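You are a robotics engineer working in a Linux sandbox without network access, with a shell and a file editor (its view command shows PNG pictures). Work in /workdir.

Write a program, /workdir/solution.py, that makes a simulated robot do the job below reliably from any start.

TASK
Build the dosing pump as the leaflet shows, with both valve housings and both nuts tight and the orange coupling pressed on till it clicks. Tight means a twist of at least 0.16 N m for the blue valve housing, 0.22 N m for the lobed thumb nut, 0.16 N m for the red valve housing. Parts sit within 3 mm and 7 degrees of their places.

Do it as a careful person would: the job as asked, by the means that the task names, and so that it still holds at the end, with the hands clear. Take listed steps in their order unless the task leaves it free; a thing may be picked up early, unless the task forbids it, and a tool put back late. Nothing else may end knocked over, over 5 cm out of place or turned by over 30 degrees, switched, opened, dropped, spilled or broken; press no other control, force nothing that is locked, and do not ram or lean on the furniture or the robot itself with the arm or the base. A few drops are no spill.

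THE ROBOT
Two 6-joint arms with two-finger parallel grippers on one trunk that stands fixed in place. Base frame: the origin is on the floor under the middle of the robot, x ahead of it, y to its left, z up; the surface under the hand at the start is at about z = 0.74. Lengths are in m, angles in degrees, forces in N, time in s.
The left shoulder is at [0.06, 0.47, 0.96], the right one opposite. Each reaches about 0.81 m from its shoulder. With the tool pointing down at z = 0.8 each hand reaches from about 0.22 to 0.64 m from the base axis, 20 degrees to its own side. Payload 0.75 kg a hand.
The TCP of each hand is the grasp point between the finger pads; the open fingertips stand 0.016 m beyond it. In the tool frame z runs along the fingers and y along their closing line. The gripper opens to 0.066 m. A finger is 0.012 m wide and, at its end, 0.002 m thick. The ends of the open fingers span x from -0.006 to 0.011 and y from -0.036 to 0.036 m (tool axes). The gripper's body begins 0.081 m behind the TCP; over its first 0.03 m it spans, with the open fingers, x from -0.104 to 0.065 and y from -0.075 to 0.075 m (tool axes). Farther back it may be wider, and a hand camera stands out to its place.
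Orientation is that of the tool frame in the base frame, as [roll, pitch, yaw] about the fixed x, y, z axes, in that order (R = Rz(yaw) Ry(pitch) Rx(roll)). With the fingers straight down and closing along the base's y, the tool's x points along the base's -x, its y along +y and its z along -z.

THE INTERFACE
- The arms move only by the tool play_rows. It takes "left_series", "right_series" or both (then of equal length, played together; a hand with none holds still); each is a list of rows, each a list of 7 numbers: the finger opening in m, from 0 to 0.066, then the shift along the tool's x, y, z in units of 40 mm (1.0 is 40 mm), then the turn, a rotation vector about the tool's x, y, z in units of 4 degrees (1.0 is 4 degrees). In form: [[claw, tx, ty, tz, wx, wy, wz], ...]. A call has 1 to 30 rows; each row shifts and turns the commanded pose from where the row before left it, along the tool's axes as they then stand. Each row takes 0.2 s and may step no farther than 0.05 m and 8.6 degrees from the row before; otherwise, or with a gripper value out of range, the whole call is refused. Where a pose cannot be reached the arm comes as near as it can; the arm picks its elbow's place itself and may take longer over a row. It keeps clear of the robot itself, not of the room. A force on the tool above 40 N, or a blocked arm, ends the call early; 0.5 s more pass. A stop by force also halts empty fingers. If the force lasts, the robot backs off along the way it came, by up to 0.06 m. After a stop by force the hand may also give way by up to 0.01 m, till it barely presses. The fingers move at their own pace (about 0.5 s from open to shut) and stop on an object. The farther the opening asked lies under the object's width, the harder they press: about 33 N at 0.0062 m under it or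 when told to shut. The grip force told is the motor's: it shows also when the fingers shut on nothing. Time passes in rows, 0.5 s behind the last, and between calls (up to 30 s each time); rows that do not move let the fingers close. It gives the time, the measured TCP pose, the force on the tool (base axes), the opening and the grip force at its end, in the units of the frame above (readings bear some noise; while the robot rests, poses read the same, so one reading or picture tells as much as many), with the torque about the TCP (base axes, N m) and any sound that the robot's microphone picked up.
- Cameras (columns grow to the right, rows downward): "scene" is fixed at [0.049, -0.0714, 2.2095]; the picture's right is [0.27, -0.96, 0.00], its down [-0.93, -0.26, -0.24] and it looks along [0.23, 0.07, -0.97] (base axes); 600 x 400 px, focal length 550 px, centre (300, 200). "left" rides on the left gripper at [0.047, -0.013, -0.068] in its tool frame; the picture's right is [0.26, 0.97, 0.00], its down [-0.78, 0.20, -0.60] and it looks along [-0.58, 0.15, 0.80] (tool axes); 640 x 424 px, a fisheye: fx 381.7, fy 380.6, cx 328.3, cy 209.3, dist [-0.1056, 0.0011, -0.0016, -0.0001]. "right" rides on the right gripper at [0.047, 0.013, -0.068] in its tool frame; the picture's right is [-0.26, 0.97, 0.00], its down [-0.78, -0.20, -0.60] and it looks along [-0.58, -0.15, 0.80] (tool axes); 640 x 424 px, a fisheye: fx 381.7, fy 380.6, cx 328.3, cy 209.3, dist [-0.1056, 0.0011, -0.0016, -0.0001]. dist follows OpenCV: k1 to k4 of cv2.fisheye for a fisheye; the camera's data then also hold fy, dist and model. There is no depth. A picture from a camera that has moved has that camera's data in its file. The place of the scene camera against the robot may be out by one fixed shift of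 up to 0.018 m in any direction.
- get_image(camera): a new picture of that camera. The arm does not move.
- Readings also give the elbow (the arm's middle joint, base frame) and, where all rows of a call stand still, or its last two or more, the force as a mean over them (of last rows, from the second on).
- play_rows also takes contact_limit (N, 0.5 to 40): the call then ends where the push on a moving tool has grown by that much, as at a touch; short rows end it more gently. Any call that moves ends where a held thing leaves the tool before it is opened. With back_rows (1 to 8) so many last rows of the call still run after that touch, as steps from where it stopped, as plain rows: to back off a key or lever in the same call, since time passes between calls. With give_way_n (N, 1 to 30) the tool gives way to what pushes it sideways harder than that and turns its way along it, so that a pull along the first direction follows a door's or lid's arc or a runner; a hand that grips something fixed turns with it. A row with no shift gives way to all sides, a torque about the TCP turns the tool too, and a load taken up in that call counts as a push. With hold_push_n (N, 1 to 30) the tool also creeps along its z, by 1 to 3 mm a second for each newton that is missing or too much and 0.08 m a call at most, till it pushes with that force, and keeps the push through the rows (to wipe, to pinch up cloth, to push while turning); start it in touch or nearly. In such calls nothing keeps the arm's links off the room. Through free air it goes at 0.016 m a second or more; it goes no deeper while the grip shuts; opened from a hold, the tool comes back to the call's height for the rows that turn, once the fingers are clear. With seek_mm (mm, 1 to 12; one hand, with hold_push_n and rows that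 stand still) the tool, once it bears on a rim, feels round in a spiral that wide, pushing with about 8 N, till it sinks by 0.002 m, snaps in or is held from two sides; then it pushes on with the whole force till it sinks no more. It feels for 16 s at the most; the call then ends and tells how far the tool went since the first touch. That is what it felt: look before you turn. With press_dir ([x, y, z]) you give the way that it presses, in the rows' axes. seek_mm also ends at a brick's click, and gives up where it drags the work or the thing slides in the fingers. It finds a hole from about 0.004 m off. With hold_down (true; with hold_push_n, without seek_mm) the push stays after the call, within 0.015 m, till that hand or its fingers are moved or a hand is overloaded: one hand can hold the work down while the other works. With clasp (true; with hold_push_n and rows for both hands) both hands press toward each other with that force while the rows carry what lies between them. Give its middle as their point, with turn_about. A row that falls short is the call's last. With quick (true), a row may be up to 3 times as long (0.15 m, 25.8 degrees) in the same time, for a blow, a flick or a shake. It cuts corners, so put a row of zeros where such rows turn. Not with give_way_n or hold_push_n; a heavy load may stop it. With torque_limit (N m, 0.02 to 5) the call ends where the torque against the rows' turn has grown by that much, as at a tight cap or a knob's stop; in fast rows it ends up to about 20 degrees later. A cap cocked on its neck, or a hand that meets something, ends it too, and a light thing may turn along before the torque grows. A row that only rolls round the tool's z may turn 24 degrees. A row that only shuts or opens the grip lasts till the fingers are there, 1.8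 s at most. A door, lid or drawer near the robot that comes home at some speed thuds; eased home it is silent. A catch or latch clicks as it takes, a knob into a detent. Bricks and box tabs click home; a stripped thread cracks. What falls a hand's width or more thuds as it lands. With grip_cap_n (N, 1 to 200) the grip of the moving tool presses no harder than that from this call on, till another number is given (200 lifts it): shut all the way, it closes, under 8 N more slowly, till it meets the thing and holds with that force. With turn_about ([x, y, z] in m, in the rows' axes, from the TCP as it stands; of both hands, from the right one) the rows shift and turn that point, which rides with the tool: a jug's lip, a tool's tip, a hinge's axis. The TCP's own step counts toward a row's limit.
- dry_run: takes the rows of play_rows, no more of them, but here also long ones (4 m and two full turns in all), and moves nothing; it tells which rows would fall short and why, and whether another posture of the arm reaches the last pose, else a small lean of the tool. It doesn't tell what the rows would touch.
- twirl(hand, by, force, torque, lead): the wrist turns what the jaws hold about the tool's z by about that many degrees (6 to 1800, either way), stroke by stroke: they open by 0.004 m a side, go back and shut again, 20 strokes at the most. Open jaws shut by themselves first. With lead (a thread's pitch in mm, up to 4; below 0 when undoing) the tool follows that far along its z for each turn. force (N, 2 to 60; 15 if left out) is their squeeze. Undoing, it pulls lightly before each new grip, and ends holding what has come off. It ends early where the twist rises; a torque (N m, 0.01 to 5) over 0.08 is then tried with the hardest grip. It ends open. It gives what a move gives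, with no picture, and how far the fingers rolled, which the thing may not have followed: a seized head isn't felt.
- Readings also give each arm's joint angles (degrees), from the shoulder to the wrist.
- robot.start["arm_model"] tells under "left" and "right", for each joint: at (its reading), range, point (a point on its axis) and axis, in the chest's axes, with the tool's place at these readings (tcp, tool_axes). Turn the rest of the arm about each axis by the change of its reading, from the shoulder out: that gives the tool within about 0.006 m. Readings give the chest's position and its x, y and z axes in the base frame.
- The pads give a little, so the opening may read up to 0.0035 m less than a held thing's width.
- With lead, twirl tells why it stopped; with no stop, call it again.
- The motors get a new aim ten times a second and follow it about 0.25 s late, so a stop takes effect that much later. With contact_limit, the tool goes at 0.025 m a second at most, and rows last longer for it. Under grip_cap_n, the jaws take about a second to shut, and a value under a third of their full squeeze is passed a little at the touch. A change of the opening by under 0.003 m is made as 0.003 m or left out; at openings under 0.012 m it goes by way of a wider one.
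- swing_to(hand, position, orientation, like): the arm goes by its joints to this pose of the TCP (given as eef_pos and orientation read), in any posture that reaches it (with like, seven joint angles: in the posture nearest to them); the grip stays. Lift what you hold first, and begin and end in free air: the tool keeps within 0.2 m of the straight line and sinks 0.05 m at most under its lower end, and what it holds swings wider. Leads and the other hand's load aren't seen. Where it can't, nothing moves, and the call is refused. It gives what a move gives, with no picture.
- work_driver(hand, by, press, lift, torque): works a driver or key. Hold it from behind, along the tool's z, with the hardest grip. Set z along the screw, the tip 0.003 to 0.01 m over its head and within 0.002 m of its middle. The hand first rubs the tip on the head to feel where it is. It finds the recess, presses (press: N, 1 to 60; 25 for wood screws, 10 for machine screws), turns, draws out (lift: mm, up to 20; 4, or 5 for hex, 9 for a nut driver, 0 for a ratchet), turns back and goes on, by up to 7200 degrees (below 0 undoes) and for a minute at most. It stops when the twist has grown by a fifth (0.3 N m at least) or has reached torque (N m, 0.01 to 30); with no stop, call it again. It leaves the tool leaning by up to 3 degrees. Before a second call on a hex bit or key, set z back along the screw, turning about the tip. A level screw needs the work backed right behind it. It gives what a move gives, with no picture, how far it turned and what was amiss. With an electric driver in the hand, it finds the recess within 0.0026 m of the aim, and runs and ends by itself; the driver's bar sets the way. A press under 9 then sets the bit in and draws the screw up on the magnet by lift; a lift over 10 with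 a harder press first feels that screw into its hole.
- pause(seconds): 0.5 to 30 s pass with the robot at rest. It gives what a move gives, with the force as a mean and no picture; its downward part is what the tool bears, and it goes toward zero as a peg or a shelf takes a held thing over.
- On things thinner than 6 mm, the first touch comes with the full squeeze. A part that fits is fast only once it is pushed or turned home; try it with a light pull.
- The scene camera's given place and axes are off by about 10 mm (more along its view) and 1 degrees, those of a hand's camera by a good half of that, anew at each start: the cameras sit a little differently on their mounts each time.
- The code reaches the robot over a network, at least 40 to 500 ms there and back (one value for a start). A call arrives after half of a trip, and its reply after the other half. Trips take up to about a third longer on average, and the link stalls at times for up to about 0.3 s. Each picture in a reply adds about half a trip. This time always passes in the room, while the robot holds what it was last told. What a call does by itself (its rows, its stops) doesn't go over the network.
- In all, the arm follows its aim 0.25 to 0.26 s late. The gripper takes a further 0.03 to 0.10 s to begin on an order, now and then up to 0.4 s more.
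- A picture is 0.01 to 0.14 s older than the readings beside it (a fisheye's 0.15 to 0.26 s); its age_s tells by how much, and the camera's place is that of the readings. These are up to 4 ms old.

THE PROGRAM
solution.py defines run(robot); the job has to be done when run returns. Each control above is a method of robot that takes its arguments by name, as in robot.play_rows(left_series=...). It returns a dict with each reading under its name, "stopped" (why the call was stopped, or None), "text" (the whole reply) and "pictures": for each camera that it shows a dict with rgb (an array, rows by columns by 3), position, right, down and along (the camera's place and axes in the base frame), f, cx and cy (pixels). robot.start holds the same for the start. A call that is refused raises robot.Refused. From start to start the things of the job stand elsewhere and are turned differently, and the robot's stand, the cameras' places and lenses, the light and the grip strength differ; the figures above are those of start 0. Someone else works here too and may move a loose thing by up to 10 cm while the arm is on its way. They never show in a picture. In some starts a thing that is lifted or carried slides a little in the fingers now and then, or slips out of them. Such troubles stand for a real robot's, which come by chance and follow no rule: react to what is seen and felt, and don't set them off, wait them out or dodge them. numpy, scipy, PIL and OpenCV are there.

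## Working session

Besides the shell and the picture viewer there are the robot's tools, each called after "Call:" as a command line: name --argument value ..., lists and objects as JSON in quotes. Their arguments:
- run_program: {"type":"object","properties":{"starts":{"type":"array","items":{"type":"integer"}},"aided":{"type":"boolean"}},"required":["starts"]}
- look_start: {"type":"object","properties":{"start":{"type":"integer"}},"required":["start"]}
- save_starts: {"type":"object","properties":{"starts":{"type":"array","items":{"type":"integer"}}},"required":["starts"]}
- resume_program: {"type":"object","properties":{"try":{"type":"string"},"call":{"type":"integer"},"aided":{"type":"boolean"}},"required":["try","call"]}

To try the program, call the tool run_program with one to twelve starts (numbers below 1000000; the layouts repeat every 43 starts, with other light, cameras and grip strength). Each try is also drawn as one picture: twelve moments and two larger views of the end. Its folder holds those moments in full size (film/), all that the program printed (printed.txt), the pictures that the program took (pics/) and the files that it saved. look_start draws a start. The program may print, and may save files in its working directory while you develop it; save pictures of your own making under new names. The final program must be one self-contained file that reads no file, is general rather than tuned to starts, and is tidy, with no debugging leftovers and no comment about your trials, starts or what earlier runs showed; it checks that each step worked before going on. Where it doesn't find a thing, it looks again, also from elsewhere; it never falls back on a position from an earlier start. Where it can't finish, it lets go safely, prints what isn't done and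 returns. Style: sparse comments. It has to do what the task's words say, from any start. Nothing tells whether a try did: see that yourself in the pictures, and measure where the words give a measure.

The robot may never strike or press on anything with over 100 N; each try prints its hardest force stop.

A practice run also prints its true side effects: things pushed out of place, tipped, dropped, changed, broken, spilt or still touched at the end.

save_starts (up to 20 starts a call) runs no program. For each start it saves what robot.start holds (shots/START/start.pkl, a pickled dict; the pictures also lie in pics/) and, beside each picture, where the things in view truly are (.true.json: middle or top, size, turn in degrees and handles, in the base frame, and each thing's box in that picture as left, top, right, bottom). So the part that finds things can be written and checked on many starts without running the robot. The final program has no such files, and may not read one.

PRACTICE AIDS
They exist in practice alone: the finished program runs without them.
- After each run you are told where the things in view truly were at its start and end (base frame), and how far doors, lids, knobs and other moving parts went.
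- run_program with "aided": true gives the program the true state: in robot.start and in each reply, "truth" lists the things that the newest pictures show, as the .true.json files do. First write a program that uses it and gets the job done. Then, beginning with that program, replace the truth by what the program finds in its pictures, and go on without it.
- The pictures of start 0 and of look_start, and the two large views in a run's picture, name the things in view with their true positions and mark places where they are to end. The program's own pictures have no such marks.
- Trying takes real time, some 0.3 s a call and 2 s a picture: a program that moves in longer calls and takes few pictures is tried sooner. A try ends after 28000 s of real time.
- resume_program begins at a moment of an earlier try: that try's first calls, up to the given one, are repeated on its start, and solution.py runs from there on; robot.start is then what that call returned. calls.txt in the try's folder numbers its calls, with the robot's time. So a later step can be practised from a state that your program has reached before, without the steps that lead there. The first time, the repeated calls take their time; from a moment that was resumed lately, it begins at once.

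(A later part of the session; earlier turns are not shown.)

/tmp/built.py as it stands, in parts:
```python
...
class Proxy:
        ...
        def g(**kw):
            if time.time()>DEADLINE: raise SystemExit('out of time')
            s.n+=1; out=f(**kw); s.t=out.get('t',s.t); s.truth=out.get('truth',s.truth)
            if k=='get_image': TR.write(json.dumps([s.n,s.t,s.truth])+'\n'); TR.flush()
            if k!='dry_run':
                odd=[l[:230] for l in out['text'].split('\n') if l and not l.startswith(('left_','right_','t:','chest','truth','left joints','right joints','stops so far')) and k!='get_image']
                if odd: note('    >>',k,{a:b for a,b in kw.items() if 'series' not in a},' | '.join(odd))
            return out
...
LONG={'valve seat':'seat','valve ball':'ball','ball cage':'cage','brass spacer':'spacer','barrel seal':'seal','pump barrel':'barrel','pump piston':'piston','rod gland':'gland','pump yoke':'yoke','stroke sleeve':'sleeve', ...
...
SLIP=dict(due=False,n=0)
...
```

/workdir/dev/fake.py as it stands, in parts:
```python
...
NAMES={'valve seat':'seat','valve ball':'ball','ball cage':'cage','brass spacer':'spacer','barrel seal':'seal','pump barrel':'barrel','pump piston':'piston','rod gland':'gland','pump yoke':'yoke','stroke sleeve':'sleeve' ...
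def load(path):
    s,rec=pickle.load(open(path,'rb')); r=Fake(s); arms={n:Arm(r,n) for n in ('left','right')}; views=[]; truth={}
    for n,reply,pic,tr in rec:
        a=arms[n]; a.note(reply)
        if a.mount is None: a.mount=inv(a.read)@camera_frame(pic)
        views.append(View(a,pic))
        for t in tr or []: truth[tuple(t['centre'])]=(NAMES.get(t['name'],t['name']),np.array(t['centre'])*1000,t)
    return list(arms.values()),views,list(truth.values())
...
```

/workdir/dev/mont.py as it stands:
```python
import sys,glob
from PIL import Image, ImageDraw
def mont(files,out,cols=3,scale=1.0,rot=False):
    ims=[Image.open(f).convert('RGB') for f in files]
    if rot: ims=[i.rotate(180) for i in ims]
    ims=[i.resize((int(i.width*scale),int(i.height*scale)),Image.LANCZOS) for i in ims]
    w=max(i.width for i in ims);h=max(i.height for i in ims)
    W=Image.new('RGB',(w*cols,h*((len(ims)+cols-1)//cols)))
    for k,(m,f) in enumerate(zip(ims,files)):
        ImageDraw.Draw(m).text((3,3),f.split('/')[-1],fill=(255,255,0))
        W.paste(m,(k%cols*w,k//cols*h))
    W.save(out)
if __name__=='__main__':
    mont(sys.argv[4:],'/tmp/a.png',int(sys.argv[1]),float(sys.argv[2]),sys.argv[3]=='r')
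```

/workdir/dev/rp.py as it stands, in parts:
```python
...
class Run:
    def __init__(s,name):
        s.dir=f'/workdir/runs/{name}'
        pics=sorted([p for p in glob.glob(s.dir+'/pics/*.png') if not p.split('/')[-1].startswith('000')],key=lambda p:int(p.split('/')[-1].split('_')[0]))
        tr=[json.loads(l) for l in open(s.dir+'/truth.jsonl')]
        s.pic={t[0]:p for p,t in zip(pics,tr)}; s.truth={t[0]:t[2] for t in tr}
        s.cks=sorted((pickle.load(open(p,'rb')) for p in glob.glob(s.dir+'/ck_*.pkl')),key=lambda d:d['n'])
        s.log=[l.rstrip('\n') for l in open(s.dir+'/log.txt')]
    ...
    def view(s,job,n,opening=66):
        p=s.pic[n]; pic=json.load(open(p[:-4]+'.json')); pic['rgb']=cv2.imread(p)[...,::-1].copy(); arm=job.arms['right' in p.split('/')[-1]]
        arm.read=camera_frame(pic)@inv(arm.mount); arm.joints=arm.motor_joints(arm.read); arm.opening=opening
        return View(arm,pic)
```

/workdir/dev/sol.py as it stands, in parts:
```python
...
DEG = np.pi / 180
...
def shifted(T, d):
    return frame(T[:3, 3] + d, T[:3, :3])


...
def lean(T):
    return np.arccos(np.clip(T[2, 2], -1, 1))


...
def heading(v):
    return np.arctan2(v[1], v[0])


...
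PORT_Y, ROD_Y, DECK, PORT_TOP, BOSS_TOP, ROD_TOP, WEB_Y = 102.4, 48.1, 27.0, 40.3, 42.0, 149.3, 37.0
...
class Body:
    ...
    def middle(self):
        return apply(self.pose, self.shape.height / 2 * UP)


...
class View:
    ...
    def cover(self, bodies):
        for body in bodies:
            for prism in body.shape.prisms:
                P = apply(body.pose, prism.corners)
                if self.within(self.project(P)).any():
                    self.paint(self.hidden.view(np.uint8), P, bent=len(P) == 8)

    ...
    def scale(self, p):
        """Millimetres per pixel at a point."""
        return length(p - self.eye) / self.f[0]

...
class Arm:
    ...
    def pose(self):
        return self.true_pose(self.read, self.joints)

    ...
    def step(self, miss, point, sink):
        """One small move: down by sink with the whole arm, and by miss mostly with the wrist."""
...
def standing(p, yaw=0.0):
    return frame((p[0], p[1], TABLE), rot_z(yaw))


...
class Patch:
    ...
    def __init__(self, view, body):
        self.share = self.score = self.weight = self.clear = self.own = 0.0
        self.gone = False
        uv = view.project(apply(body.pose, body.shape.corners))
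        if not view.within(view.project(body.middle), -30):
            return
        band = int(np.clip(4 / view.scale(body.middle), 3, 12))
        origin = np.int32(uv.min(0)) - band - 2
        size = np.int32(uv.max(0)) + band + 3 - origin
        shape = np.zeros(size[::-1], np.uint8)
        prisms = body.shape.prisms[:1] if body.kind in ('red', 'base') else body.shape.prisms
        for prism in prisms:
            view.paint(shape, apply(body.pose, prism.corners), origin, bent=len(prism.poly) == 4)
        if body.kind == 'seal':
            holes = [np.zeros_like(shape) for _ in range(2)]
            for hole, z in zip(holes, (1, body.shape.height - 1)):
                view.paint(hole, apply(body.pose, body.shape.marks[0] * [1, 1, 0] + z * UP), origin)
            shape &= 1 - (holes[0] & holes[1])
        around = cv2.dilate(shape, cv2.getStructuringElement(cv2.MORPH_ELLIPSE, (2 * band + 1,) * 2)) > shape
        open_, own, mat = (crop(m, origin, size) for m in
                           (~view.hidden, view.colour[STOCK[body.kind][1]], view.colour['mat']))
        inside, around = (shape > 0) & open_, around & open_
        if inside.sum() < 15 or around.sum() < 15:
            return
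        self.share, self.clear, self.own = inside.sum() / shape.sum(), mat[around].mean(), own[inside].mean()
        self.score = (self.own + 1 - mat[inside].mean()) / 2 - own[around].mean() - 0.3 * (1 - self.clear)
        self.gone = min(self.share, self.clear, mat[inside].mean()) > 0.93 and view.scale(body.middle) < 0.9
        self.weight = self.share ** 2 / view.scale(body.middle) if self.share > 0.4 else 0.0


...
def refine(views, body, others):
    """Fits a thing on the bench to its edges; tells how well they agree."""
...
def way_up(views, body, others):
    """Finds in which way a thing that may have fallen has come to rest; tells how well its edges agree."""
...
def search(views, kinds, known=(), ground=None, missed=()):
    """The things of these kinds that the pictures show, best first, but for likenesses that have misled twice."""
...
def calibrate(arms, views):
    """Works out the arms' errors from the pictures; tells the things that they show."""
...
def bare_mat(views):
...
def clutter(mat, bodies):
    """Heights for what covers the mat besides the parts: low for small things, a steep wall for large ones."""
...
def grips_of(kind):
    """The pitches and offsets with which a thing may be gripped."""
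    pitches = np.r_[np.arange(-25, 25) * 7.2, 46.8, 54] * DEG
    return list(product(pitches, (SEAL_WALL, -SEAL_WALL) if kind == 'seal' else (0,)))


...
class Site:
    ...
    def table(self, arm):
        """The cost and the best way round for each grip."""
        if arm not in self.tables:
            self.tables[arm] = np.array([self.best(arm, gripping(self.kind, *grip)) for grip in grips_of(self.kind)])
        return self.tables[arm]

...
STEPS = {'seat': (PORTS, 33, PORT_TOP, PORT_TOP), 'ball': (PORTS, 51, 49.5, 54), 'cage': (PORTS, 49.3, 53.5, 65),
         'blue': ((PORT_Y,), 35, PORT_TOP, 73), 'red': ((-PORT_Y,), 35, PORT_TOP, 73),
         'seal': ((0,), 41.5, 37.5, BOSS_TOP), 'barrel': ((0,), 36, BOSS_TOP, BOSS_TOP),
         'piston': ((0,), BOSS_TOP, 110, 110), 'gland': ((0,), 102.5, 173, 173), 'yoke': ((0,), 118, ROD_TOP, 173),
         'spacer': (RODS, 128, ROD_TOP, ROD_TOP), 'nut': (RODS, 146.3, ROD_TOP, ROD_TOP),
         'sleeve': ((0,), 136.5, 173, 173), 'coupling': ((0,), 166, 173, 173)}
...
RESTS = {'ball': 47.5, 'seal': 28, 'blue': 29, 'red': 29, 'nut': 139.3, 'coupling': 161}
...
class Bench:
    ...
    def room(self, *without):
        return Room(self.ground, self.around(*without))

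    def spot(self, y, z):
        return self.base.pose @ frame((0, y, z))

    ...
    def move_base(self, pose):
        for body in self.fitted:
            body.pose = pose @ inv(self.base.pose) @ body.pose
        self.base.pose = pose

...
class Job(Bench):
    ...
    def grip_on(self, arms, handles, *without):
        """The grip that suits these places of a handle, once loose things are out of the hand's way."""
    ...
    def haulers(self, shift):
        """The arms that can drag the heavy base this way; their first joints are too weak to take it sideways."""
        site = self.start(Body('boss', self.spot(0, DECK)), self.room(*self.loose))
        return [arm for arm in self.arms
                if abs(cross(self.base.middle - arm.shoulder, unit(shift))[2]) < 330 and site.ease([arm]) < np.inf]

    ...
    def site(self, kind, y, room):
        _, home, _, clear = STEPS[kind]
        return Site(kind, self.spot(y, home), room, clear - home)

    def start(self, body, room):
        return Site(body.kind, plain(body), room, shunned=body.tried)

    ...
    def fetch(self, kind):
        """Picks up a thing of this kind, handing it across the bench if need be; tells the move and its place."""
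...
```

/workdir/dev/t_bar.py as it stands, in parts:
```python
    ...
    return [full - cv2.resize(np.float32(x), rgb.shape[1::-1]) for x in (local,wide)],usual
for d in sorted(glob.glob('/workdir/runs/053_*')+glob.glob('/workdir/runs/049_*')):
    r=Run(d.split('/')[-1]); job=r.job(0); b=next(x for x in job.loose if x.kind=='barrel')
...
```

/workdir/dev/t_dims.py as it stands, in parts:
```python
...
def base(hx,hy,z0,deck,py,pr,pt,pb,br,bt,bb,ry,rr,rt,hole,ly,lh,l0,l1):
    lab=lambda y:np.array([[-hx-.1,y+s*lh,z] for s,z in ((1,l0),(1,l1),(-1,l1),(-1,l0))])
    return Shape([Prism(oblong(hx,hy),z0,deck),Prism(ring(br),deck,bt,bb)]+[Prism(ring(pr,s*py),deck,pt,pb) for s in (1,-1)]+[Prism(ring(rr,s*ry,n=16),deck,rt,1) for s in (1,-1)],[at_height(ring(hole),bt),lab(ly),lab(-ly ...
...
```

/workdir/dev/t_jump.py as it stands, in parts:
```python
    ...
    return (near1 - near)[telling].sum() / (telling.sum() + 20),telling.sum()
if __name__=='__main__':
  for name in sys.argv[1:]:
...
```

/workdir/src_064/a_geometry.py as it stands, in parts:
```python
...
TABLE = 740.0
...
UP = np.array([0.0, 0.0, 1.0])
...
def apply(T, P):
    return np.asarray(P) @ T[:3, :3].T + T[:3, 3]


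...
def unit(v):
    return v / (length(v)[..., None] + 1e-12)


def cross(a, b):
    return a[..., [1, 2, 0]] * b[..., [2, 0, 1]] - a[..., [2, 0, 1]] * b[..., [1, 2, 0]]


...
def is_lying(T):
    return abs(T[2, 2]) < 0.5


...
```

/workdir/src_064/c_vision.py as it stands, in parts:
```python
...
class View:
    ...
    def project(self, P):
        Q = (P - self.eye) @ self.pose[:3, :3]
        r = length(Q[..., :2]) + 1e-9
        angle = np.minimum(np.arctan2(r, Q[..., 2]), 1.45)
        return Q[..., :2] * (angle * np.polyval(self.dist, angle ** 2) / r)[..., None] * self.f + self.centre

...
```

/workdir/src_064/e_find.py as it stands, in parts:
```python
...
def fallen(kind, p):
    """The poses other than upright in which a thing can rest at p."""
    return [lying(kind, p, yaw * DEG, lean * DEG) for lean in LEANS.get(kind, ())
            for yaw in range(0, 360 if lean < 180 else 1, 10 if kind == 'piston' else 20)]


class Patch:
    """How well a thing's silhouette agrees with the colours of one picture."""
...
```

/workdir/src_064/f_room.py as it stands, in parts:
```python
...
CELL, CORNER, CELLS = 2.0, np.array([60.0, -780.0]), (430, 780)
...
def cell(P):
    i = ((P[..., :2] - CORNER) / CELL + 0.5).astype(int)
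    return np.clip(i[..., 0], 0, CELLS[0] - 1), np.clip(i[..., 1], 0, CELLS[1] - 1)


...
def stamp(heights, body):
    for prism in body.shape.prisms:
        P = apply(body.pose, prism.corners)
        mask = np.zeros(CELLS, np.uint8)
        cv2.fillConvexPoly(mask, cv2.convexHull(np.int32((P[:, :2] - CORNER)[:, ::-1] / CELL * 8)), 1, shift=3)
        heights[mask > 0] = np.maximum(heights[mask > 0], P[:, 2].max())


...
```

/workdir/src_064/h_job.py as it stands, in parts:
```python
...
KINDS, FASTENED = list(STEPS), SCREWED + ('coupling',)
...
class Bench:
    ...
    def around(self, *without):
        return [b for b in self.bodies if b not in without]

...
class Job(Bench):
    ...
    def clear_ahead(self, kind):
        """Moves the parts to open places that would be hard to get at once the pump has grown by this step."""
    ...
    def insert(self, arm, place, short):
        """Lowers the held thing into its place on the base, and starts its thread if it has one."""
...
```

```bash
cd /workdir/dev; cat ../src/*.py > sol.py; cat > tr.py <<'E'
# rebuilds the survey of a tidy run from its pictures
from rp import *
class Tidy(Run):
    def __init__(s,name):
        s.dir=f'/workdir/runs/{name}'
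        pics=sorted([p for p in glob.glob(s.dir+'/pics/*.png') if not p.split('/')[-1].startswith('000')],key=lambda p:int(p.split('/')[-1].split('_')[0]))
        s.pic={int(p.split('/')[-1].split('_')[0]):p for p in pics}
    def job(s):
        f=s.dir+'/job.pkl'
        if not os.path.exists(f):
            job=Run('062_start217').job(0)
            for a in job.arms: a.error=np.zeros(18); a.calibrated=False
            views=[s.view(job,n) for n in sorted(s.pic)[:20]]
            found=calibrate(job.arms,views); ground=clutter(bare_mat(views),found)
            for b in found:
                if b.kind!='base': refine(views,b,[x for x in found if x is not b])
            pickle.dump(([a.error for a in job.arms],ground,[(b.kind,b.pose) for b in found]),open(f,'wb'))
        errors,ground,found=pickle.load(open(f,'rb')); job=Run('062_start217').job(0)
        for a,e in zip(job.arms,errors): a.error=e
        job.ground=ground; job.loose=[Body(*b) for b in found if b[0]!='base']; job.base=[Body(*b) for b in found if b[0]=='base'][0]; job.origin=job.base.pose; job.fitted=[]
        job.todo={kind: list(step[0]) for kind, step in STEPS.items()}
        return job
    def done(s,job,*kinds):
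        for k in kinds:
            job.loose=[b for b in job.loose if b.kind!=k]
            job.fitted+=[Body(k,job.spot(y,RESTS.get(k,STEPS[k][1]))) for y in job.todo[k]]; job.todo[k]=[]
def dummy(job):
    def relay(body,move): print('RELAY',body.kind,move.arm.name,round(move.cost,1),body.middle.round(),move.site.pose[:3,3].round(),'lean %.0f'%(lean(move.site.pose)/DEG)); body.pose=move.site.pose
    def pick(body,move): print('PICK',body.kind,move.arm.name,round(move.cost,1))
    job.relay=relay; job.pick=pick; job.unsure=False
    def haul(arm,handle,shift): print('HAUL',arm.name,handle.kind,shift.round()); return shift*[1,1,0]
    job.haul=haul; job.get_round=lambda *a:None
    def drag_base(shift):
        m=job.grip_on(job.haulers(shift),[Body('boss',job.spot(0,DECK))]); print('DRAG BASE',m.arm.name,shift.round()); job.move_base(shifted(job.base.pose,shift))
    job.drag_base=drag_base
    return job
E
cat > t_w.py <<'E'
from tr import *
sol.note=print
r=Tidy('064_start34'); job=r.job(); r.done(job,'seat','ball','cage')
print([(b.kind,b.middle.round()) for b in job.loose if b.kind in('blue','red','spacer')],job.base.middle)
job.loose=[b for b in job.loose if b.kind!='blue']
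for b in job.loose:
    if b.kind=='spacer' and abs(b.middle[1]+53)<20: b.pose=standing((482,-400))
known=job.bodies
v=r.view(job,479); v.cover(known); c=search([v],['blue'],known,job.ground); print([(b.middle.round(),b.score) for b in c])
b=c[0]; views=[r.view(job,n) for n in (482,486,489)]; print(way_up(views,b,known),b.middle,lean(b.pose)/DEG,heading(b.pose[:,2])/DEG)
job.loose.append(b); pickle.dump(b.pose,open('/tmp/b34.pkl','wb'))
s=job.start(b,job.room(b))
for a in job.arms: print(a.name,[(round(g[0]/DEG),round(t,1)) for g,t in zip(grips_of('blue'),s.table(a)[:,0]) if t<np.inf])
t0=time.time()
try: dummy(job).fetch('blue')
except Trouble as t: print(t)
print(time.time()-t0)
E
python3 t_w.py
```

```text
[('blue', array([403., -46., 765.])), ('spacer', array([ 518., -469.,  746.])), ('spacer', array([576., -59., 746.])), ('red', array([316.,   9., 761.]))] [ 480.71 -155.05  814.65]
[(array([365.,  -5., 761.]), np.float64(0.8559626961456439))]
  ways 90/89 0.78 0.90; 90/-91 0.48 0.85; 180/-110 0.23 0.49; 90/146 0.26 0.41; 90/-1 0.23 0.44;
0.7815877747270926 [365.51  -3.66 760.9 ] 89.99992337181357 88.80467067751002
left []
right []
no way to bring the blue housing to its place
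14.654468774795532
```

```bash
cd /workdir; python3 - <<'E'
import glob,sys
sys.path.insert(0,'dev')
from mont import mont
fs=[]
for s in (32,33,35,36,37,38,39,40,41,42):
    p=sorted(glob.glob(f'runs/064_start{s}/pics/*.png'),key=lambda p:int(p.split('/')[-1].split('_')[0]))
    f=sorted(glob.glob(f'runs/064_start{s}/film/*.png'))[-1]
    fs+=[f]
print(fs[0]); from PIL import Image
print(Image.open(fs[0]).size)
mont(fs,'/tmp/a.png',4,0.62)
E
```

```text
runs/064_start32/film/11_2005s.png
(640, 400)
```

View /tmp/a.png

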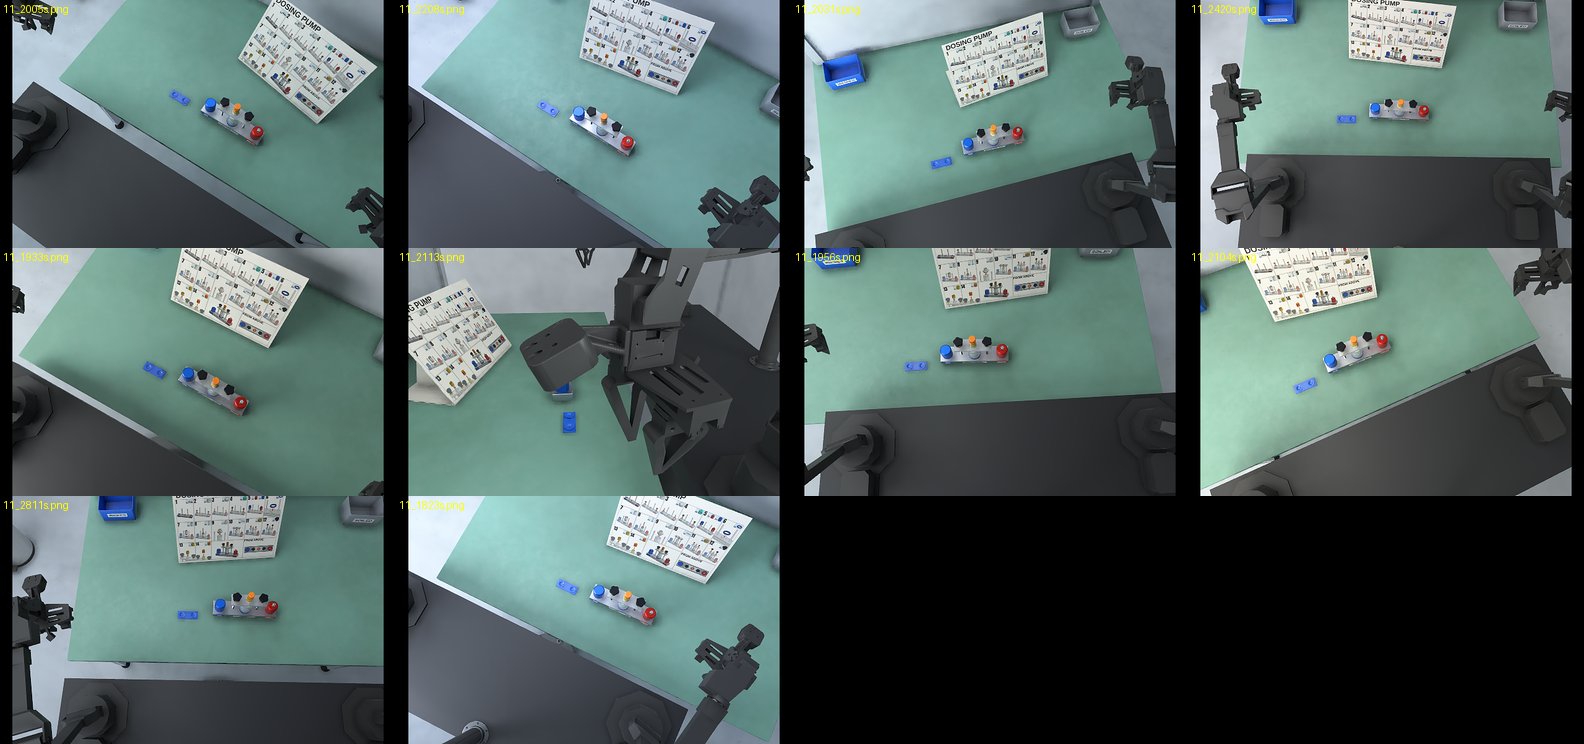

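```bash
cd /workdir; python3 - <<'E'
import glob,sys
sys.path.insert(0,'dev')
from mont import mont
fs=[]
for s in (36,38,39):
    p=sorted(glob.glob(f'runs/064_start{s}/pics/*.png'),key=lambda p:int(p.split('/')[-1].split('_')[0]))
    fs+=[p[-4],p[-2],p[-1]]
mont(fs,'/tmp/a.png',3,0.7,True)
E
```

```text
(no output)
```

View /tmp/a.png

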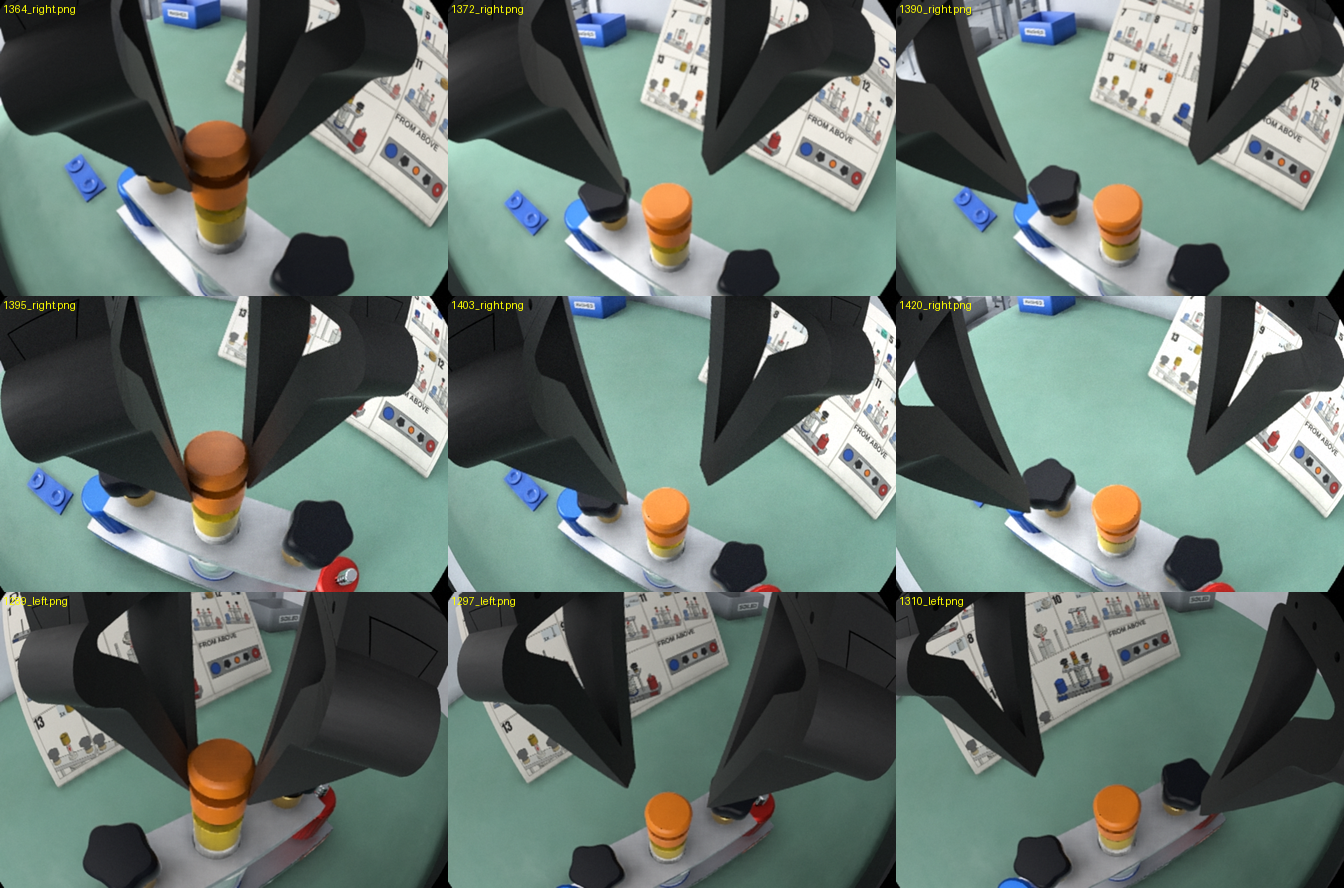

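```bash
cd /workdir; cat > dev/t_nat.py <<'E'
import glob,re,os,json
import numpy as np
from fake import NAMES as LONG
LONG['rod coupling']='coupling'
for p in sorted(glob.glob('/workdir/runs/0[3-6]*/log.txt')):
    L=open(p).read().split('\n')
    if any('FORCED SLIP' in l or 'FORCED DROP' in l for l in L): continue
    for i,l in enumerate(L):
        if 'held thing left the tool' in l:
            j=max(k for k in range(i) if re.search(r' (MOVE|RELAY|DRAG) ',L[k]))
            s=[k for k in range(j,i) if ' shut ' in L[k]]
            n=int(l.split()[0]); ns=int(L[s[-1]].split()[0]) if s else -1
            if n-ns>60: continue
            kind=L[j].split()[2]; at=re.findall(r'at \[(.*?)\]',L[j]); at=np.array(at[0].split(),float) if at else np.zeros(3)
            tr=[json.loads(x) for x in open(p.replace('log.txt','truth.jsonl'))]
            seen=[t for k,_,T in tr if k>n and T for t in T if LONG.get(t['name'])==kind][:1]
            f=[x for x in L[i:i+300] if 'found '+kind in x][:1]
            c=np.array(seen[0]['centre'])*1000 if seen else None
            print(p.split('/')[-2],kind,n-ns,at,'->',c if c is None else (c.round(), 'd',(c-at)[:2].round()), re.findall(r'\[.*?\]',f[0]) if f else '',l.split('stopped')[1][:12])
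E
cd dev; python3 t_nat.py | sed 's/array//g'
```

```text
034_start1 red 2 [369. 277. 761.] -> (([262.,  54.,  34.]), 'd', ([-107., -223.])) ['[360. 303. 761.]']  in row 1 (l
039_start15 yoke 47 [ 278. -198.  745.] -> (([430., -56., 885.]), 'd', ([152., 142.])) ['[ 184. -161.  745.]']  in row 1 (r
040_start13 spacer 1 [347.  65. 746.] -> (([428., -49., 873.]), 'd', ([  81., -114.])) ['[350.  64. 746.]']  in row 4 (l
040_start13 spacer 3 [347.  65. 746.] -> (([428., -49., 873.]), 'd', ([  81., -114.])) ['[350.  64. 746.]']  in row 1 (l
041_start45 red 5 [239. 124. 774.] -> None ['[233. 334. 761.]']  in row 5 (r
043_start54 barrel 4 [0. 0. 0.] -> (([340.,  98., 777.]), 'd', ([340.,  98.])) ['[339.  95. 777.]']  in row 1 (l
043_start56 spacer 2 [ 237. -124.  750.] -> (([ 204., -138.,  750.]), 'd', ([-33., -14.])) ['[ 200. -140.  750.]']  in row 1 (r
046_start90 blue 2 [337.  46. 765.] -> (([337.,  48., 765.]), 'd', ([0., 2.])) ['[338.  45. 765.]']  in row 1 (l
049_start141 yoke 5 [ 321. -145.  745.] -> (([ 323., -124.,  745.]), 'd', ([ 2., 21.])) ['[ 324. -127.  745.]']  in row 7 (r
049_start146 yoke 5 [ 528. -222.  745.] -> (([ 528., -221.,  745.]), 'd', ([0., 1.])) ['[ 531. -219.  745.]']  in row 5 (r
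049_start91 seal 5 [535. 406. 744.] -> (([479., -49., 780.]), 'd', ([ -56., -455.]))   in row 26 (
049_start99 blue 1 [304. 282. 765.] -> (([301., 285., 765.]), 'd', ([-3.,  3.])) ['[303. 283. 765.]']  in row 3 (l
049_start99 blue 4 [302. 283. 765.] -> (([366., 226., 765.]), 'd', ([ 64., -57.])) ['[365. 223. 765.]']  in row 5 (l
053_start24 seal 1 [663. 260. 744.] -> None ['[660. 260. 744.]']  in row 4 (l
053_start28 barrel 5 [496. 263. 777.] -> None ['[541. 210. 762.]']  in row 5 (l
053_start28 yoke 5 [ 318. -281.  745.] -> None ['[ 321. -281.  745.]']  in row 5 (r
060_start136 gland 5 [ 571. -491.  757.] -> (([ 469., -136.,  757.]), 'd', ([-102.,  355.])) ['[ 478. -141.  759.]']  in row 7 (r
060_start160 spacer 2 [ 500. -399.  746.] -> (([ 491., -404.,  745.]), 'd', ([-9., -5.])) ['[ 494. -400.  746.]']  in row 1 (r
062_start216 barrel 5 [491. 437. 777.] -> (([504., 430., 777.]), 'd', ([13., -7.])) ['[510. 434. 762.]']  in row 1 (l
062_start221 spacer 4 [ 241. -409.  746.] -> (([ 251., -399.,  745.]), 'd', ([10., 10.])) ['[ 247. -401.  746.]']  in row 4 (rTraceback (most recent call last):
  File "/workdir/dev/t_nat.py", line 10, in <module>
    j=max(k for k in range(i) if re.search(r' (MOVE|RELAY|DRAG) ',L[k]))
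ValueError: max() iterable argument is empty
```

```bash
cd /workdir/dev; cat > t_drop.py <<'E'
# dry planning after made-up drops
from tr import *
import io,contextlib
RUNS=sorted(p.split('/')[-1] for p in glob.glob('/workdir/runs/06[02]_*')+glob.glob('/workdir/runs/053_*') if len(glob.glob(p+'/ck_*.pkl'))>13)
KS=['blue','red','red','seal','barrel','barrel','piston','gland','yoke','spacer','nut','nut','sleeve','coupling','cage','seat']
def foot(b):
    h=np.zeros(CELLS,np.float32); stamp(h,b); return h>0
def case(seed):
    rng=np.random.default_rng(seed); name=RUNS[rng.integers(len(RUNS))]; kind=KS[rng.integers(len(KS))]; r=Run(name)
    cks=[c for c in r.cks if c['job']['todo'][kind] and not any(c['job']['todo'][k] for k in KINDS[:KINDS.index(kind)])]
    if not cks: return None
    job=r.job(cks[-1]['n']); bs=[b for b in job.loose if b.kind==kind]
    if not bs: return None
    b=bs[rng.integers(len(bs))]; goal=job.spot(job.todo[kind][0],0)[:3,3]
    taken=np.zeros(CELLS,bool)
    for o in job.around(b): taken|=foot(o)
    taken|=job.ground>TABLE+1
    for _ in range(50):
        p=b.middle+rng.random()**2.5*0.9*(goal-b.middle)+np.r_[rng.normal(0,20,2),0]
        poses=fallen(kind,p); up=not poses or rng.random()<0.3
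        pose=standing(p,heading(b.pose[:,0])+rng.normal(0,0.3)) if up else poses[rng.integers(len(poses))]
        if not (foot(Body(kind,pose))&taken).any(): break
    else: return None
    if is_lying(pose):
        way=unit(cross(pose[:3,2],UP))*rng.choice([-1,1])
        for _ in range(int(rng.random()**2*50)):
            nx=shifted(pose,3*way)
            if (foot(Body(kind,nx))&taken).any(): break
            pose=nx
    b.pose=pose
    if job.ground[cell(b.middle)]<TABLE: return None
    return name,kind,job,b
def attempt(seed,verbose=False):
    c=case(seed)
    if c is None: return
    name,kind,job,b=c; t0=time.time(); out=io.StringIO(); at=b.middle.round(); ln=lean(b.pose)/DEG; hd=heading(b.pose[:,2])/DEG
    with contextlib.redirect_stdout(sys.stdout if verbose else out):
        try: dummy(job); job.clear_ahead(kind); job.fetch(kind); ok='ok'
        except Trouble as t: ok='FAIL'
    o=out.getvalue()
    print(seed,ok,name,kind,at[:2],'lean %.0f/%.0f'%(ln,hd),'base',job.origin[:2,3].round(),'relays',o.count('RELAY'),'shoves',o.count('SHOVE'),'drags',o.count('DRAG'),'%.0fs'%(time.time()-t0),flush=True)
if __name__=='__main__':
    if sys.argv[1]=='v':
        sol.note=print
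        for s in sys.argv[2:]: attempt(int(s),True)
    elif sys.argv[1]=='l':
        for s in sys.argv[2:]: attempt(int(s))
    else:
        for s in range(*map(int,sys.argv[1:4])): attempt(s)
E
export OMP_NUM_THREADS=1 OPENBLAS_NUM_THREADS=1; (timeout 500 python3 t_drop.py 0 400 2 > /tmp/d0.txt 2>&1 & timeout 500 python3 t_drop.py 1 400 2 > /tmp/d1.txt 2>&1; wait); cat /tmp/d0.txt /tmp/d1.txt | wc -l; grep -h -v " ok " /tmp/d0.txt /tmp/d1.txt
```

```text
335
38 FAIL 053_start30 gland [537. -60.] lean 90/120 base [482.  -0.] relays 0 shoves 0 drags 0 13s
76 FAIL 060_start182 sleeve [583.  22.] lean 90/-80 base [486. -99.] relays 0 shoves 0 drags 0 12s
120 FAIL 060_start111 coupling [634. -60.] lean 90/120 base [425. -47.] relays 0 shoves 0 drags 0 11s
122 FAIL 062_start226 coupling [555. 207.] lean 90/40 base [430.  48.] relays 0 shoves 0 drags 0 11s
170 FAIL 062_start223 sleeve [429. -39.] lean 0/0 base [478.  -8.] relays 0 shoves 0 drags 0 10s
188 FAIL 060_start115 red [646.  46.] lean 90/-80 base [ 435. -150.] relays 0 shoves 0 drags 0 19s
194 FAIL 062_start230 coupling [489. -58.] lean 90/100 base [436. -48.] relays 0 shoves 0 drags 0 12s
222 FAIL 060_start115 piston [ 496. -191.] lean 96/80 base [ 435. -150.] relays 0 shoves 0 drags 0 16s
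234 FAIL 060_start160 sleeve [ 328. -424.] lean 90/60 base [ 380. -296.] relays 0 shoves 0 drags 0 12s
254 FAIL 060_start110 gland [504. -82.] lean 118/140 base [481. -52.] relays 0 shoves 0 drags 0 13s
21 FAIL 060_start111 sleeve [467. -48.] lean 90/-140 base [425. -47.] relays 0 shoves 0 drags 0 12s
171 FAIL 062_start223 red [598.  44.] lean 90/100 base [478.  -8.] relays 0 shoves 0 drags 0 17s
177 FAIL 062_start218 gland [679. -10.] lean 118/-80 base [479.   4.] relays 0 shoves 0 drags 0 12s
235 FAIL 062_start218 gland [707.  20.] lean 90/-80 base [479.   4.] relays 0 shoves 0 drags 0 13s
271 FAIL 062_start231 sleeve [ 244. -196.] lean 90/100 base [ 433. -147.] relays 0 shoves 0 drags 0 12s
281 FAIL 060_start176 gland [ 650. -141.] lean 118/140 base [481.  -4.] relays 0 shoves 0 drags 0 13s
353 FAIL 053_start26 sleeve [ 769. -249.] lean 90/-20 base [533. -50.] relays 0 shoves 0 drags 0 11s
```

```bash
cd /workdir/dev; cat > t_w.py <<'E'
from tr import *
sol.note=print
r=Tidy('064_start34'); job=r.job(); r.done(job,'seat','ball','cage')
job.loose=[b for b in job.loose if b.kind!='blue']
for b in job.loose:
    if b.kind=='spacer' and abs(b.middle[1]+53)<20: b.pose=standing((482,-400))
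red=[b for b in job.loose if b.kind=='red'][0]
blue=Body('blue',pickle.load(open('/tmp/b34.pkl','rb'))); job.loose.append(blue)
def matin(view,body):
    P=view.project(apply(body.pose,body.shape.corners*0.8+0.2*body.shape.corners.mean(0)))
    return view.pick(view.colour['mat'],P).mean()
for n in (413,420,423,426,431,434,437,440,444,451,457,460,479,482,486,489):
    v=r.view(job,n); v.cover([])
    print(n,[(b.kind,round(p.share,2),round(p.score,2),round(p.own,2),round(p.clear,2)) for b in job.loose for p in [Patch(v,b)] if p.weight>0 and b.kind in('red','barrel','seal')])
job.loose.remove(red); known=job.bodies
views=[r.view(job,n) for n in (479,486)]
for v in views: v.cover(known)
c=search(views,['red'],known,job.ground); b=c[0]; print(way_up(views,b,known),b.middle,lean(b.pose)/DEG,heading(b.pose[:,2])/DEG, heading(red.pose[:,2])/DEG)
job.loose.append(b)
try: dummy(job).fetch('blue')
except Trouble as t: print(t)
E
python3 t_w.py | sed 's/np.float64//g'; cat ../src/c_vision.py | sed -n 1,175p
```

```text
413 [('barrel', (0.62), (0.8), (0.93), (1.0))]
420 []
423 [('red', (0.96), (0.88), (0.95), (0.74))]
426 []
431 [('red', (0.87), (0.72), (0.92), (0.51))]
434 [('barrel', (0.75), (0.75), (0.78), (0.9)), ('red', (0.54), (0.53), (0.95), (0.32))]
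437 []
440 [('red', (0.96), (0.73), (0.93), (0.55))]
444 []
451 [('red', (0.82), (0.62), (0.97), (0.34))]
457 [('red', (0.75), (0.53), (0.95), (0.29))]
460 [('red', (0.96), (0.57), (0.96), (0.29))]
479 [('red', (1.0), (-0.32), (0.01), (0.54))]
482 [('barrel', (0.56), (0.85), (0.94), (1.0)), ('red', (0.82), (-0.14), (0.0), (0.66))]
486 [('barrel', (0.94), (0.84), (0.95), (1.0)), ('red', (0.85), (-0.42), (0.02), (0.44))]
489 [('barrel', (1.0), (0.86), (0.95), (1.0)), ('red', (0.93), (-0.17), (0.0), (0.62))]
  ways 90/-64 0.82 0.77; 90/117 0.57 0.77; 0/73 0.36 0.58; 180/122 0.26 0.66; 90/-141 0.34 0.40;
0.8230122048097062 [288.27 -27.32 760.9 ] 90.00001507205582 -63.6660557185369 116.9110286978685
RELAY blue right 24.2 [366.  -4. 761.] [ 366. -205.  761.] lean 90
MOVE blue left cost 17.8 at [ 366. -180.  761.] to [481. -53. 775.]
PICK blue left 17.8
# ---------------------------------------------------------------- pictures

def against_mat(rgb):
    """Log redness, blueness and brightness, each relative to the green mat near by."""
    log = np.log(cv2.GaussianBlur(rgb.astype(np.float32), (0, 0), 0.8) + 8)
    full = np.dstack([log[..., 0] - log[..., 1], log[..., 2] - log[..., 1], log[..., 1]])
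    small = full[::4, ::4]
    u, v, w = small.transpose(2, 0, 1)
    green = (u < -0.1) & (u > -0.6) & (v < 0.12) & (v > -0.4) & (w > 3.9) & (u + v < -0.2)
    if green.sum() < 50:
        return full - np.float32([-0.3, -0.07, 5.1])
    usual = np.median(small[green], 0)
    mat = cv2.erode(np.float32(green & (length(small[..., :2] - usual[:2]) < 0.07)), np.ones((3, 3)))[..., None]
    both = np.dstack([small * mat, mat])
    near, far = cv2.GaussianBlur(both, (0, 0), 5), cv2.GaussianBlur(both, (0, 0), 18)
    wide = (far[..., :3] + 1e-3 * usual) / (far[..., 3:] + 1e-3)
    local = (near[..., :3] + 0.02 * wide) / (near[..., 3:] + 0.02)
    return full - cv2.resize(np.float32(local), rgb.shape[1::-1])


def colours(rgb):
    u, v, w = against_mat(rgb).transpose(2, 0, 1)
    warm, dark = (u > 0.15) & (v < -0.2), (w < -0.85) & (abs(u - 0.2) < 0.3) & (abs(v - 0.15) < 0.3)
    greyish = (u < 0.5) & (v > -0.15) & (v < 0.33) & ~dark
    return {'mat': (np.hypot(u, v) < 0.075) & (w > -0.85),
            'red': (u > 0.7) & (v > -0.3),
            'orange': warm & (u > 0.65) & (v < -0.3),
            'yellow': warm & (u <= 0.65),
            'blue': (v > 0.36) & (u < 0.08),
            'teal': (u < -0.2) & (abs(v) < 0.2),
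            'dark': dark,
            'pale': (u > 0.065) & greyish,
            'clear': (u > 0.02) & (u + v > 0.06) & greyish}


class View:
    """A hand camera's picture with the readings that go with it."""

    def __init__(self, arm, picture):
        self.arm, self.joints, self.opening = arm, arm.joints, arm.opening
        self.read = camera_frame(picture) @ inv(arm.mount)
        self.f = np.array([picture['f'], picture['fy']])
        self.centre = np.array([picture['cx'], picture['cy']])
        self.dist = np.r_[np.asarray(picture['dist'])[::-1], 1]
        self.rgb = picture['rgb']
        self.size = np.array(self.rgb.shape[1::-1])
        soft = cv2.GaussianBlur(self.rgb.astype(np.float32), (0, 0), 0.6)
        self.image = soft @ np.float32([[1 / 3, 1.8, 0], [1 / 3, -1.8, -1.8], [1 / 3, 0, 1.8]])
        self.colour = colours(self.rgb)
        self.settle()

    def locate(self):
        self.tool = self.arm.true_pose(self.read, self.joints)
        self.pose = self.tool @ self.arm.camera()
        self.eye = self.pose[:3, 3]

    def moved(self, tool):
        """The view as it would be from another pose of the tool, to tell what would show."""
        other = copy(self)
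        other.pose = tool @ self.arm.camera()
        other.eye = other.pose[:3, 3]
        return other

    def settle(self):
        """Takes over the arm's present calibration."""
        self.locate()
        hidden = np.zeros(self.rgb.shape[:2], np.uint8)
        for side in (1, -1):
            for piece in FINGER:
                self.paint(hidden, apply(self.tool, on_finger(piece, side, self.opening)), bent=True)
        grow = 7 if self.arm.calibrated else 41
        self.hidden = cv2.dilate(hidden, np.ones((grow, grow), np.uint8)) > 0
        self.hidden |= ~self.within(np.mgrid[:self.size[0], :self.size[1]].T, 2)

    def cover(self, bodies):
        for body in bodies:
            for prism in body.shape.prisms:
                P = apply(body.pose, prism.corners)
                if self.within(self.project(P)).any():
                    self.paint(self.hidden.view(np.uint8), P, bent=len(P) == 8)

    def project(self, P):
        Q = (P - self.eye) @ self.pose[:3, :3]
        r = length(Q[..., :2]) + 1e-9
        angle = np.minimum(np.arctan2(r, Q[..., 2]), 1.45)
        return Q[..., :2] * (angle * np.polyval(self.dist, angle ** 2) / r)[..., None] * self.f + self.centre

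    def ground(self, uv, z):
        m = (np.asarray(uv, float) - self.centre) / self.f
        angle = bent = length(m) + 1e-9
        for _ in range(8):
            angle = bent / np.polyval(self.dist, angle ** 2)
        ray = np.concatenate([m * (np.sin(angle) / bent)[..., None], np.cos(angle)[..., None]], -1)
        ray = ray @ self.pose[:3, :3].T
        return self.eye + ray * ((z - self.eye[2]) / np.minimum(ray[..., 2], -0.05))[..., None]

    def paint(self, mask, P, origin=(0, 0), bent=False):
        if bent:
            P = (P[:, None, None] + (P[:, None] - P[:, None, None]) * np.linspace(0, 0.5, 3)[:, None]).reshape(-1, 3)
        cv2.fillConvexPoly(mask, cv2.convexHull(np.int32((self.project(P) - origin) * 8)), 1, shift=3)

    def pick(self, mask, uv):
        i = np.clip(np.round(uv).astype(int), 0, self.size - 1)
        return mask[i[..., 1], i[..., 0]]

    def within(self, uv, border=5):
        return ((uv > border) & (uv < self.size - border)).all(-1) & (length((uv - self.centre) / self.f) < 0.88)

    def scale(self, p):
        """Millimetres per pixel at a point."""
        return length(p - self.eye) / self.f[0]

    def shows(self, P, others=()):
        uv = self.project(P)
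        seen = self.within(uv) & ~self.pick(self.hidden, uv)
        for body in others:
            to = body.middle - self.eye
            near = length(cross(unit(P - self.eye), to)) < np.hypot(body.shape.radius, body.shape.height / 2) + 2
            near &= seen
            if near.any():
                back = inv(body.pose)
                eye, Q = apply(back, self.eye), apply(back, P[near])
                seen[near] = ~body.shape.hides(eye, Q + 2.5 * unit(eye - Q), 0.7)
        return seen

    @cached_property
    def to_edges(self):
        """For each of eight directions, how far each pixel is from an edge that runs across it."""
        soft = cv2.GaussianBlur(self.image, (0, 0), 0.7)
        dx, dy = (cv2.Sobel(soft, -1, *order, scale=0.25) for order in ((1, 0), (0, 1)))
        ways = np.float32([(np.cos(a), np.sin(a)) for a in np.arange(8) * np.pi / 8])
        slopes = np.array([length(c * dx + s * dy) for c, s in ways])
        least, out = np.maximum(0.85 * slopes.max(0), 8), []
        for slope, way in zip(slopes, ways):
            beside = np.maximum(*(ndimage.shift(slope, sign * way[::-1], order=1) for sign in (1, -1)))
            out.append(cv2.distanceTransform(np.uint8(slope < np.maximum(least, beside)), cv2.DIST_L2, 3))
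        return np.array(out)

    def across(self, P, along):
        """The normals in the picture of lines through these points."""
        return unit(self.project(P + 0.1 * along) - self.project(P))[:, ::-1] * [1, -1]

    def nearness(self, uv, normal, width):
        """How near each pixel is to an edge with that normal; neutral where the view is blocked."""
        way = np.round(np.arctan2(normal[:, 1], normal[:, 0]) * 8 / np.pi).astype(int) % 8
        u, v = np.clip(np.round(uv).astype(int), 0, self.size - 1).transpose(2, 0, 1)
        return np.where(self.hidden[v, u], 0.3, np.exp(-0.5 * (self.to_edges[way, v, u] / width) ** 2))

    def seek_edges(self, P, along, reach):
        """For each point, the normal of its line in the picture, the nearest edge on it and its strength."""
        uv, normal = self.project(P), self.across(P, along)
        tangent = normal[:, ::-1] * [-1, 1]
        t = np.arange(-reach - 1.5, reach + 1.51, 0.5)
        profile = 0
        for aside in (-0.8, 0, 0.8):
            p = np.float32((uv + aside * tangent)[:, None] + t[:, None] * normal[:, None])
            profile = profile + cv2.remap(self.image, p[..., 0], p[..., 1], cv2.INTER_LINEAR) / 3
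        slope, t = length(profile[:, 4:] - profile[:, :-4]), t[3:-3]
        peak = (slope[:, 1:-1] >= slope[:, :-2]) & (slope[:, 1:-1] > slope[:, 2:])
        worth = np.sqrt(slope[:, 1:-1]) * peak * np.exp(-0.7 * (t / reach) ** 2)
        i, j = np.arange(len(P)), worth.argmax(1)
        a, b, c = slope[i, j], slope[i, j + 1], slope[i, j + 2]
        off = t[j] + np.clip(0.25 * (a - c) / np.minimum(a - 2 * b + c, -1e-6), -0.5, 0.5)
        return normal, uv + off[:, None] * normal, b * peak[i, j]


def camera_frame(picture):
    u, _, v = np.linalg.svd(np.array([picture['right'], picture['down'], picture['along']]).T)
    return frame(np.array(picture['position']) * 1000, u @ v)


class Sight:
    """The edges of one thing as found in one picture."""

    def __init__(self, view, pose, P, along, reach):
```

```bash
cd /workdir/dev; sed -i 's/        self.gone = min(self.share, self.clear, mat\[inside\].mean()) > 0.93 and view.scale(body.middle) < 0.9/        self.bare = mat[inside].mean()\n&/' sol.py; cat > t_w.py <<'E'
from tr import *
rows=[]
for name in sys.argv[1:]:
    r=Run(name)
    for a,b in zip(r.cks,r.cks[1:]):
        same=[Body(*x[:2]) for x in a['loose'] if any(x[0]==y[0] and abs(x[1]-y[1]).max()<1e-6 for y in b['loose'])]
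        job=r.job(a['n'])
        for n in sorted(r.pic)[::2]:
            if a['n']<n<=b['n'] and same:
                v=r.view(job,n,30)
                for x in same:
                    p=Patch(v,x)
                    if p.share>0.5: rows.append((name,n,x.kind,p.share,p.own,p.bare,p.clear,v.scale(x.middle)))
print(len(rows))
for r in rows:
    if r[4]<0.3 and r[5]>0.45 and r[7]<1.0: print(*[round(float(x),2) if isinstance(x,float) else x for x in r])
E
export OMP_NUM_THREADS=1; (python3 t_w.py 062_start217 062_start218 062_start220 062_start221 062_start223 060_start110 > /tmp/d0.txt 2>&1 & python3 t_w.py 062_start224 062_start226 062_start227 062_start229 062_start230 060_start111 > /tmp/d1.txt 2>&1; wait); head -50 /tmp/d0.txt /tmp/d1.txt
```

```text
==> /tmp/d0.txt <==
765

==> /tmp/d1.txt <==
785
062_start229 694 spacer 1.0 0.0 0.88 0.68 0.6
060_start111 755 nut 0.57 0.14 0.57 0.49 0.8
```

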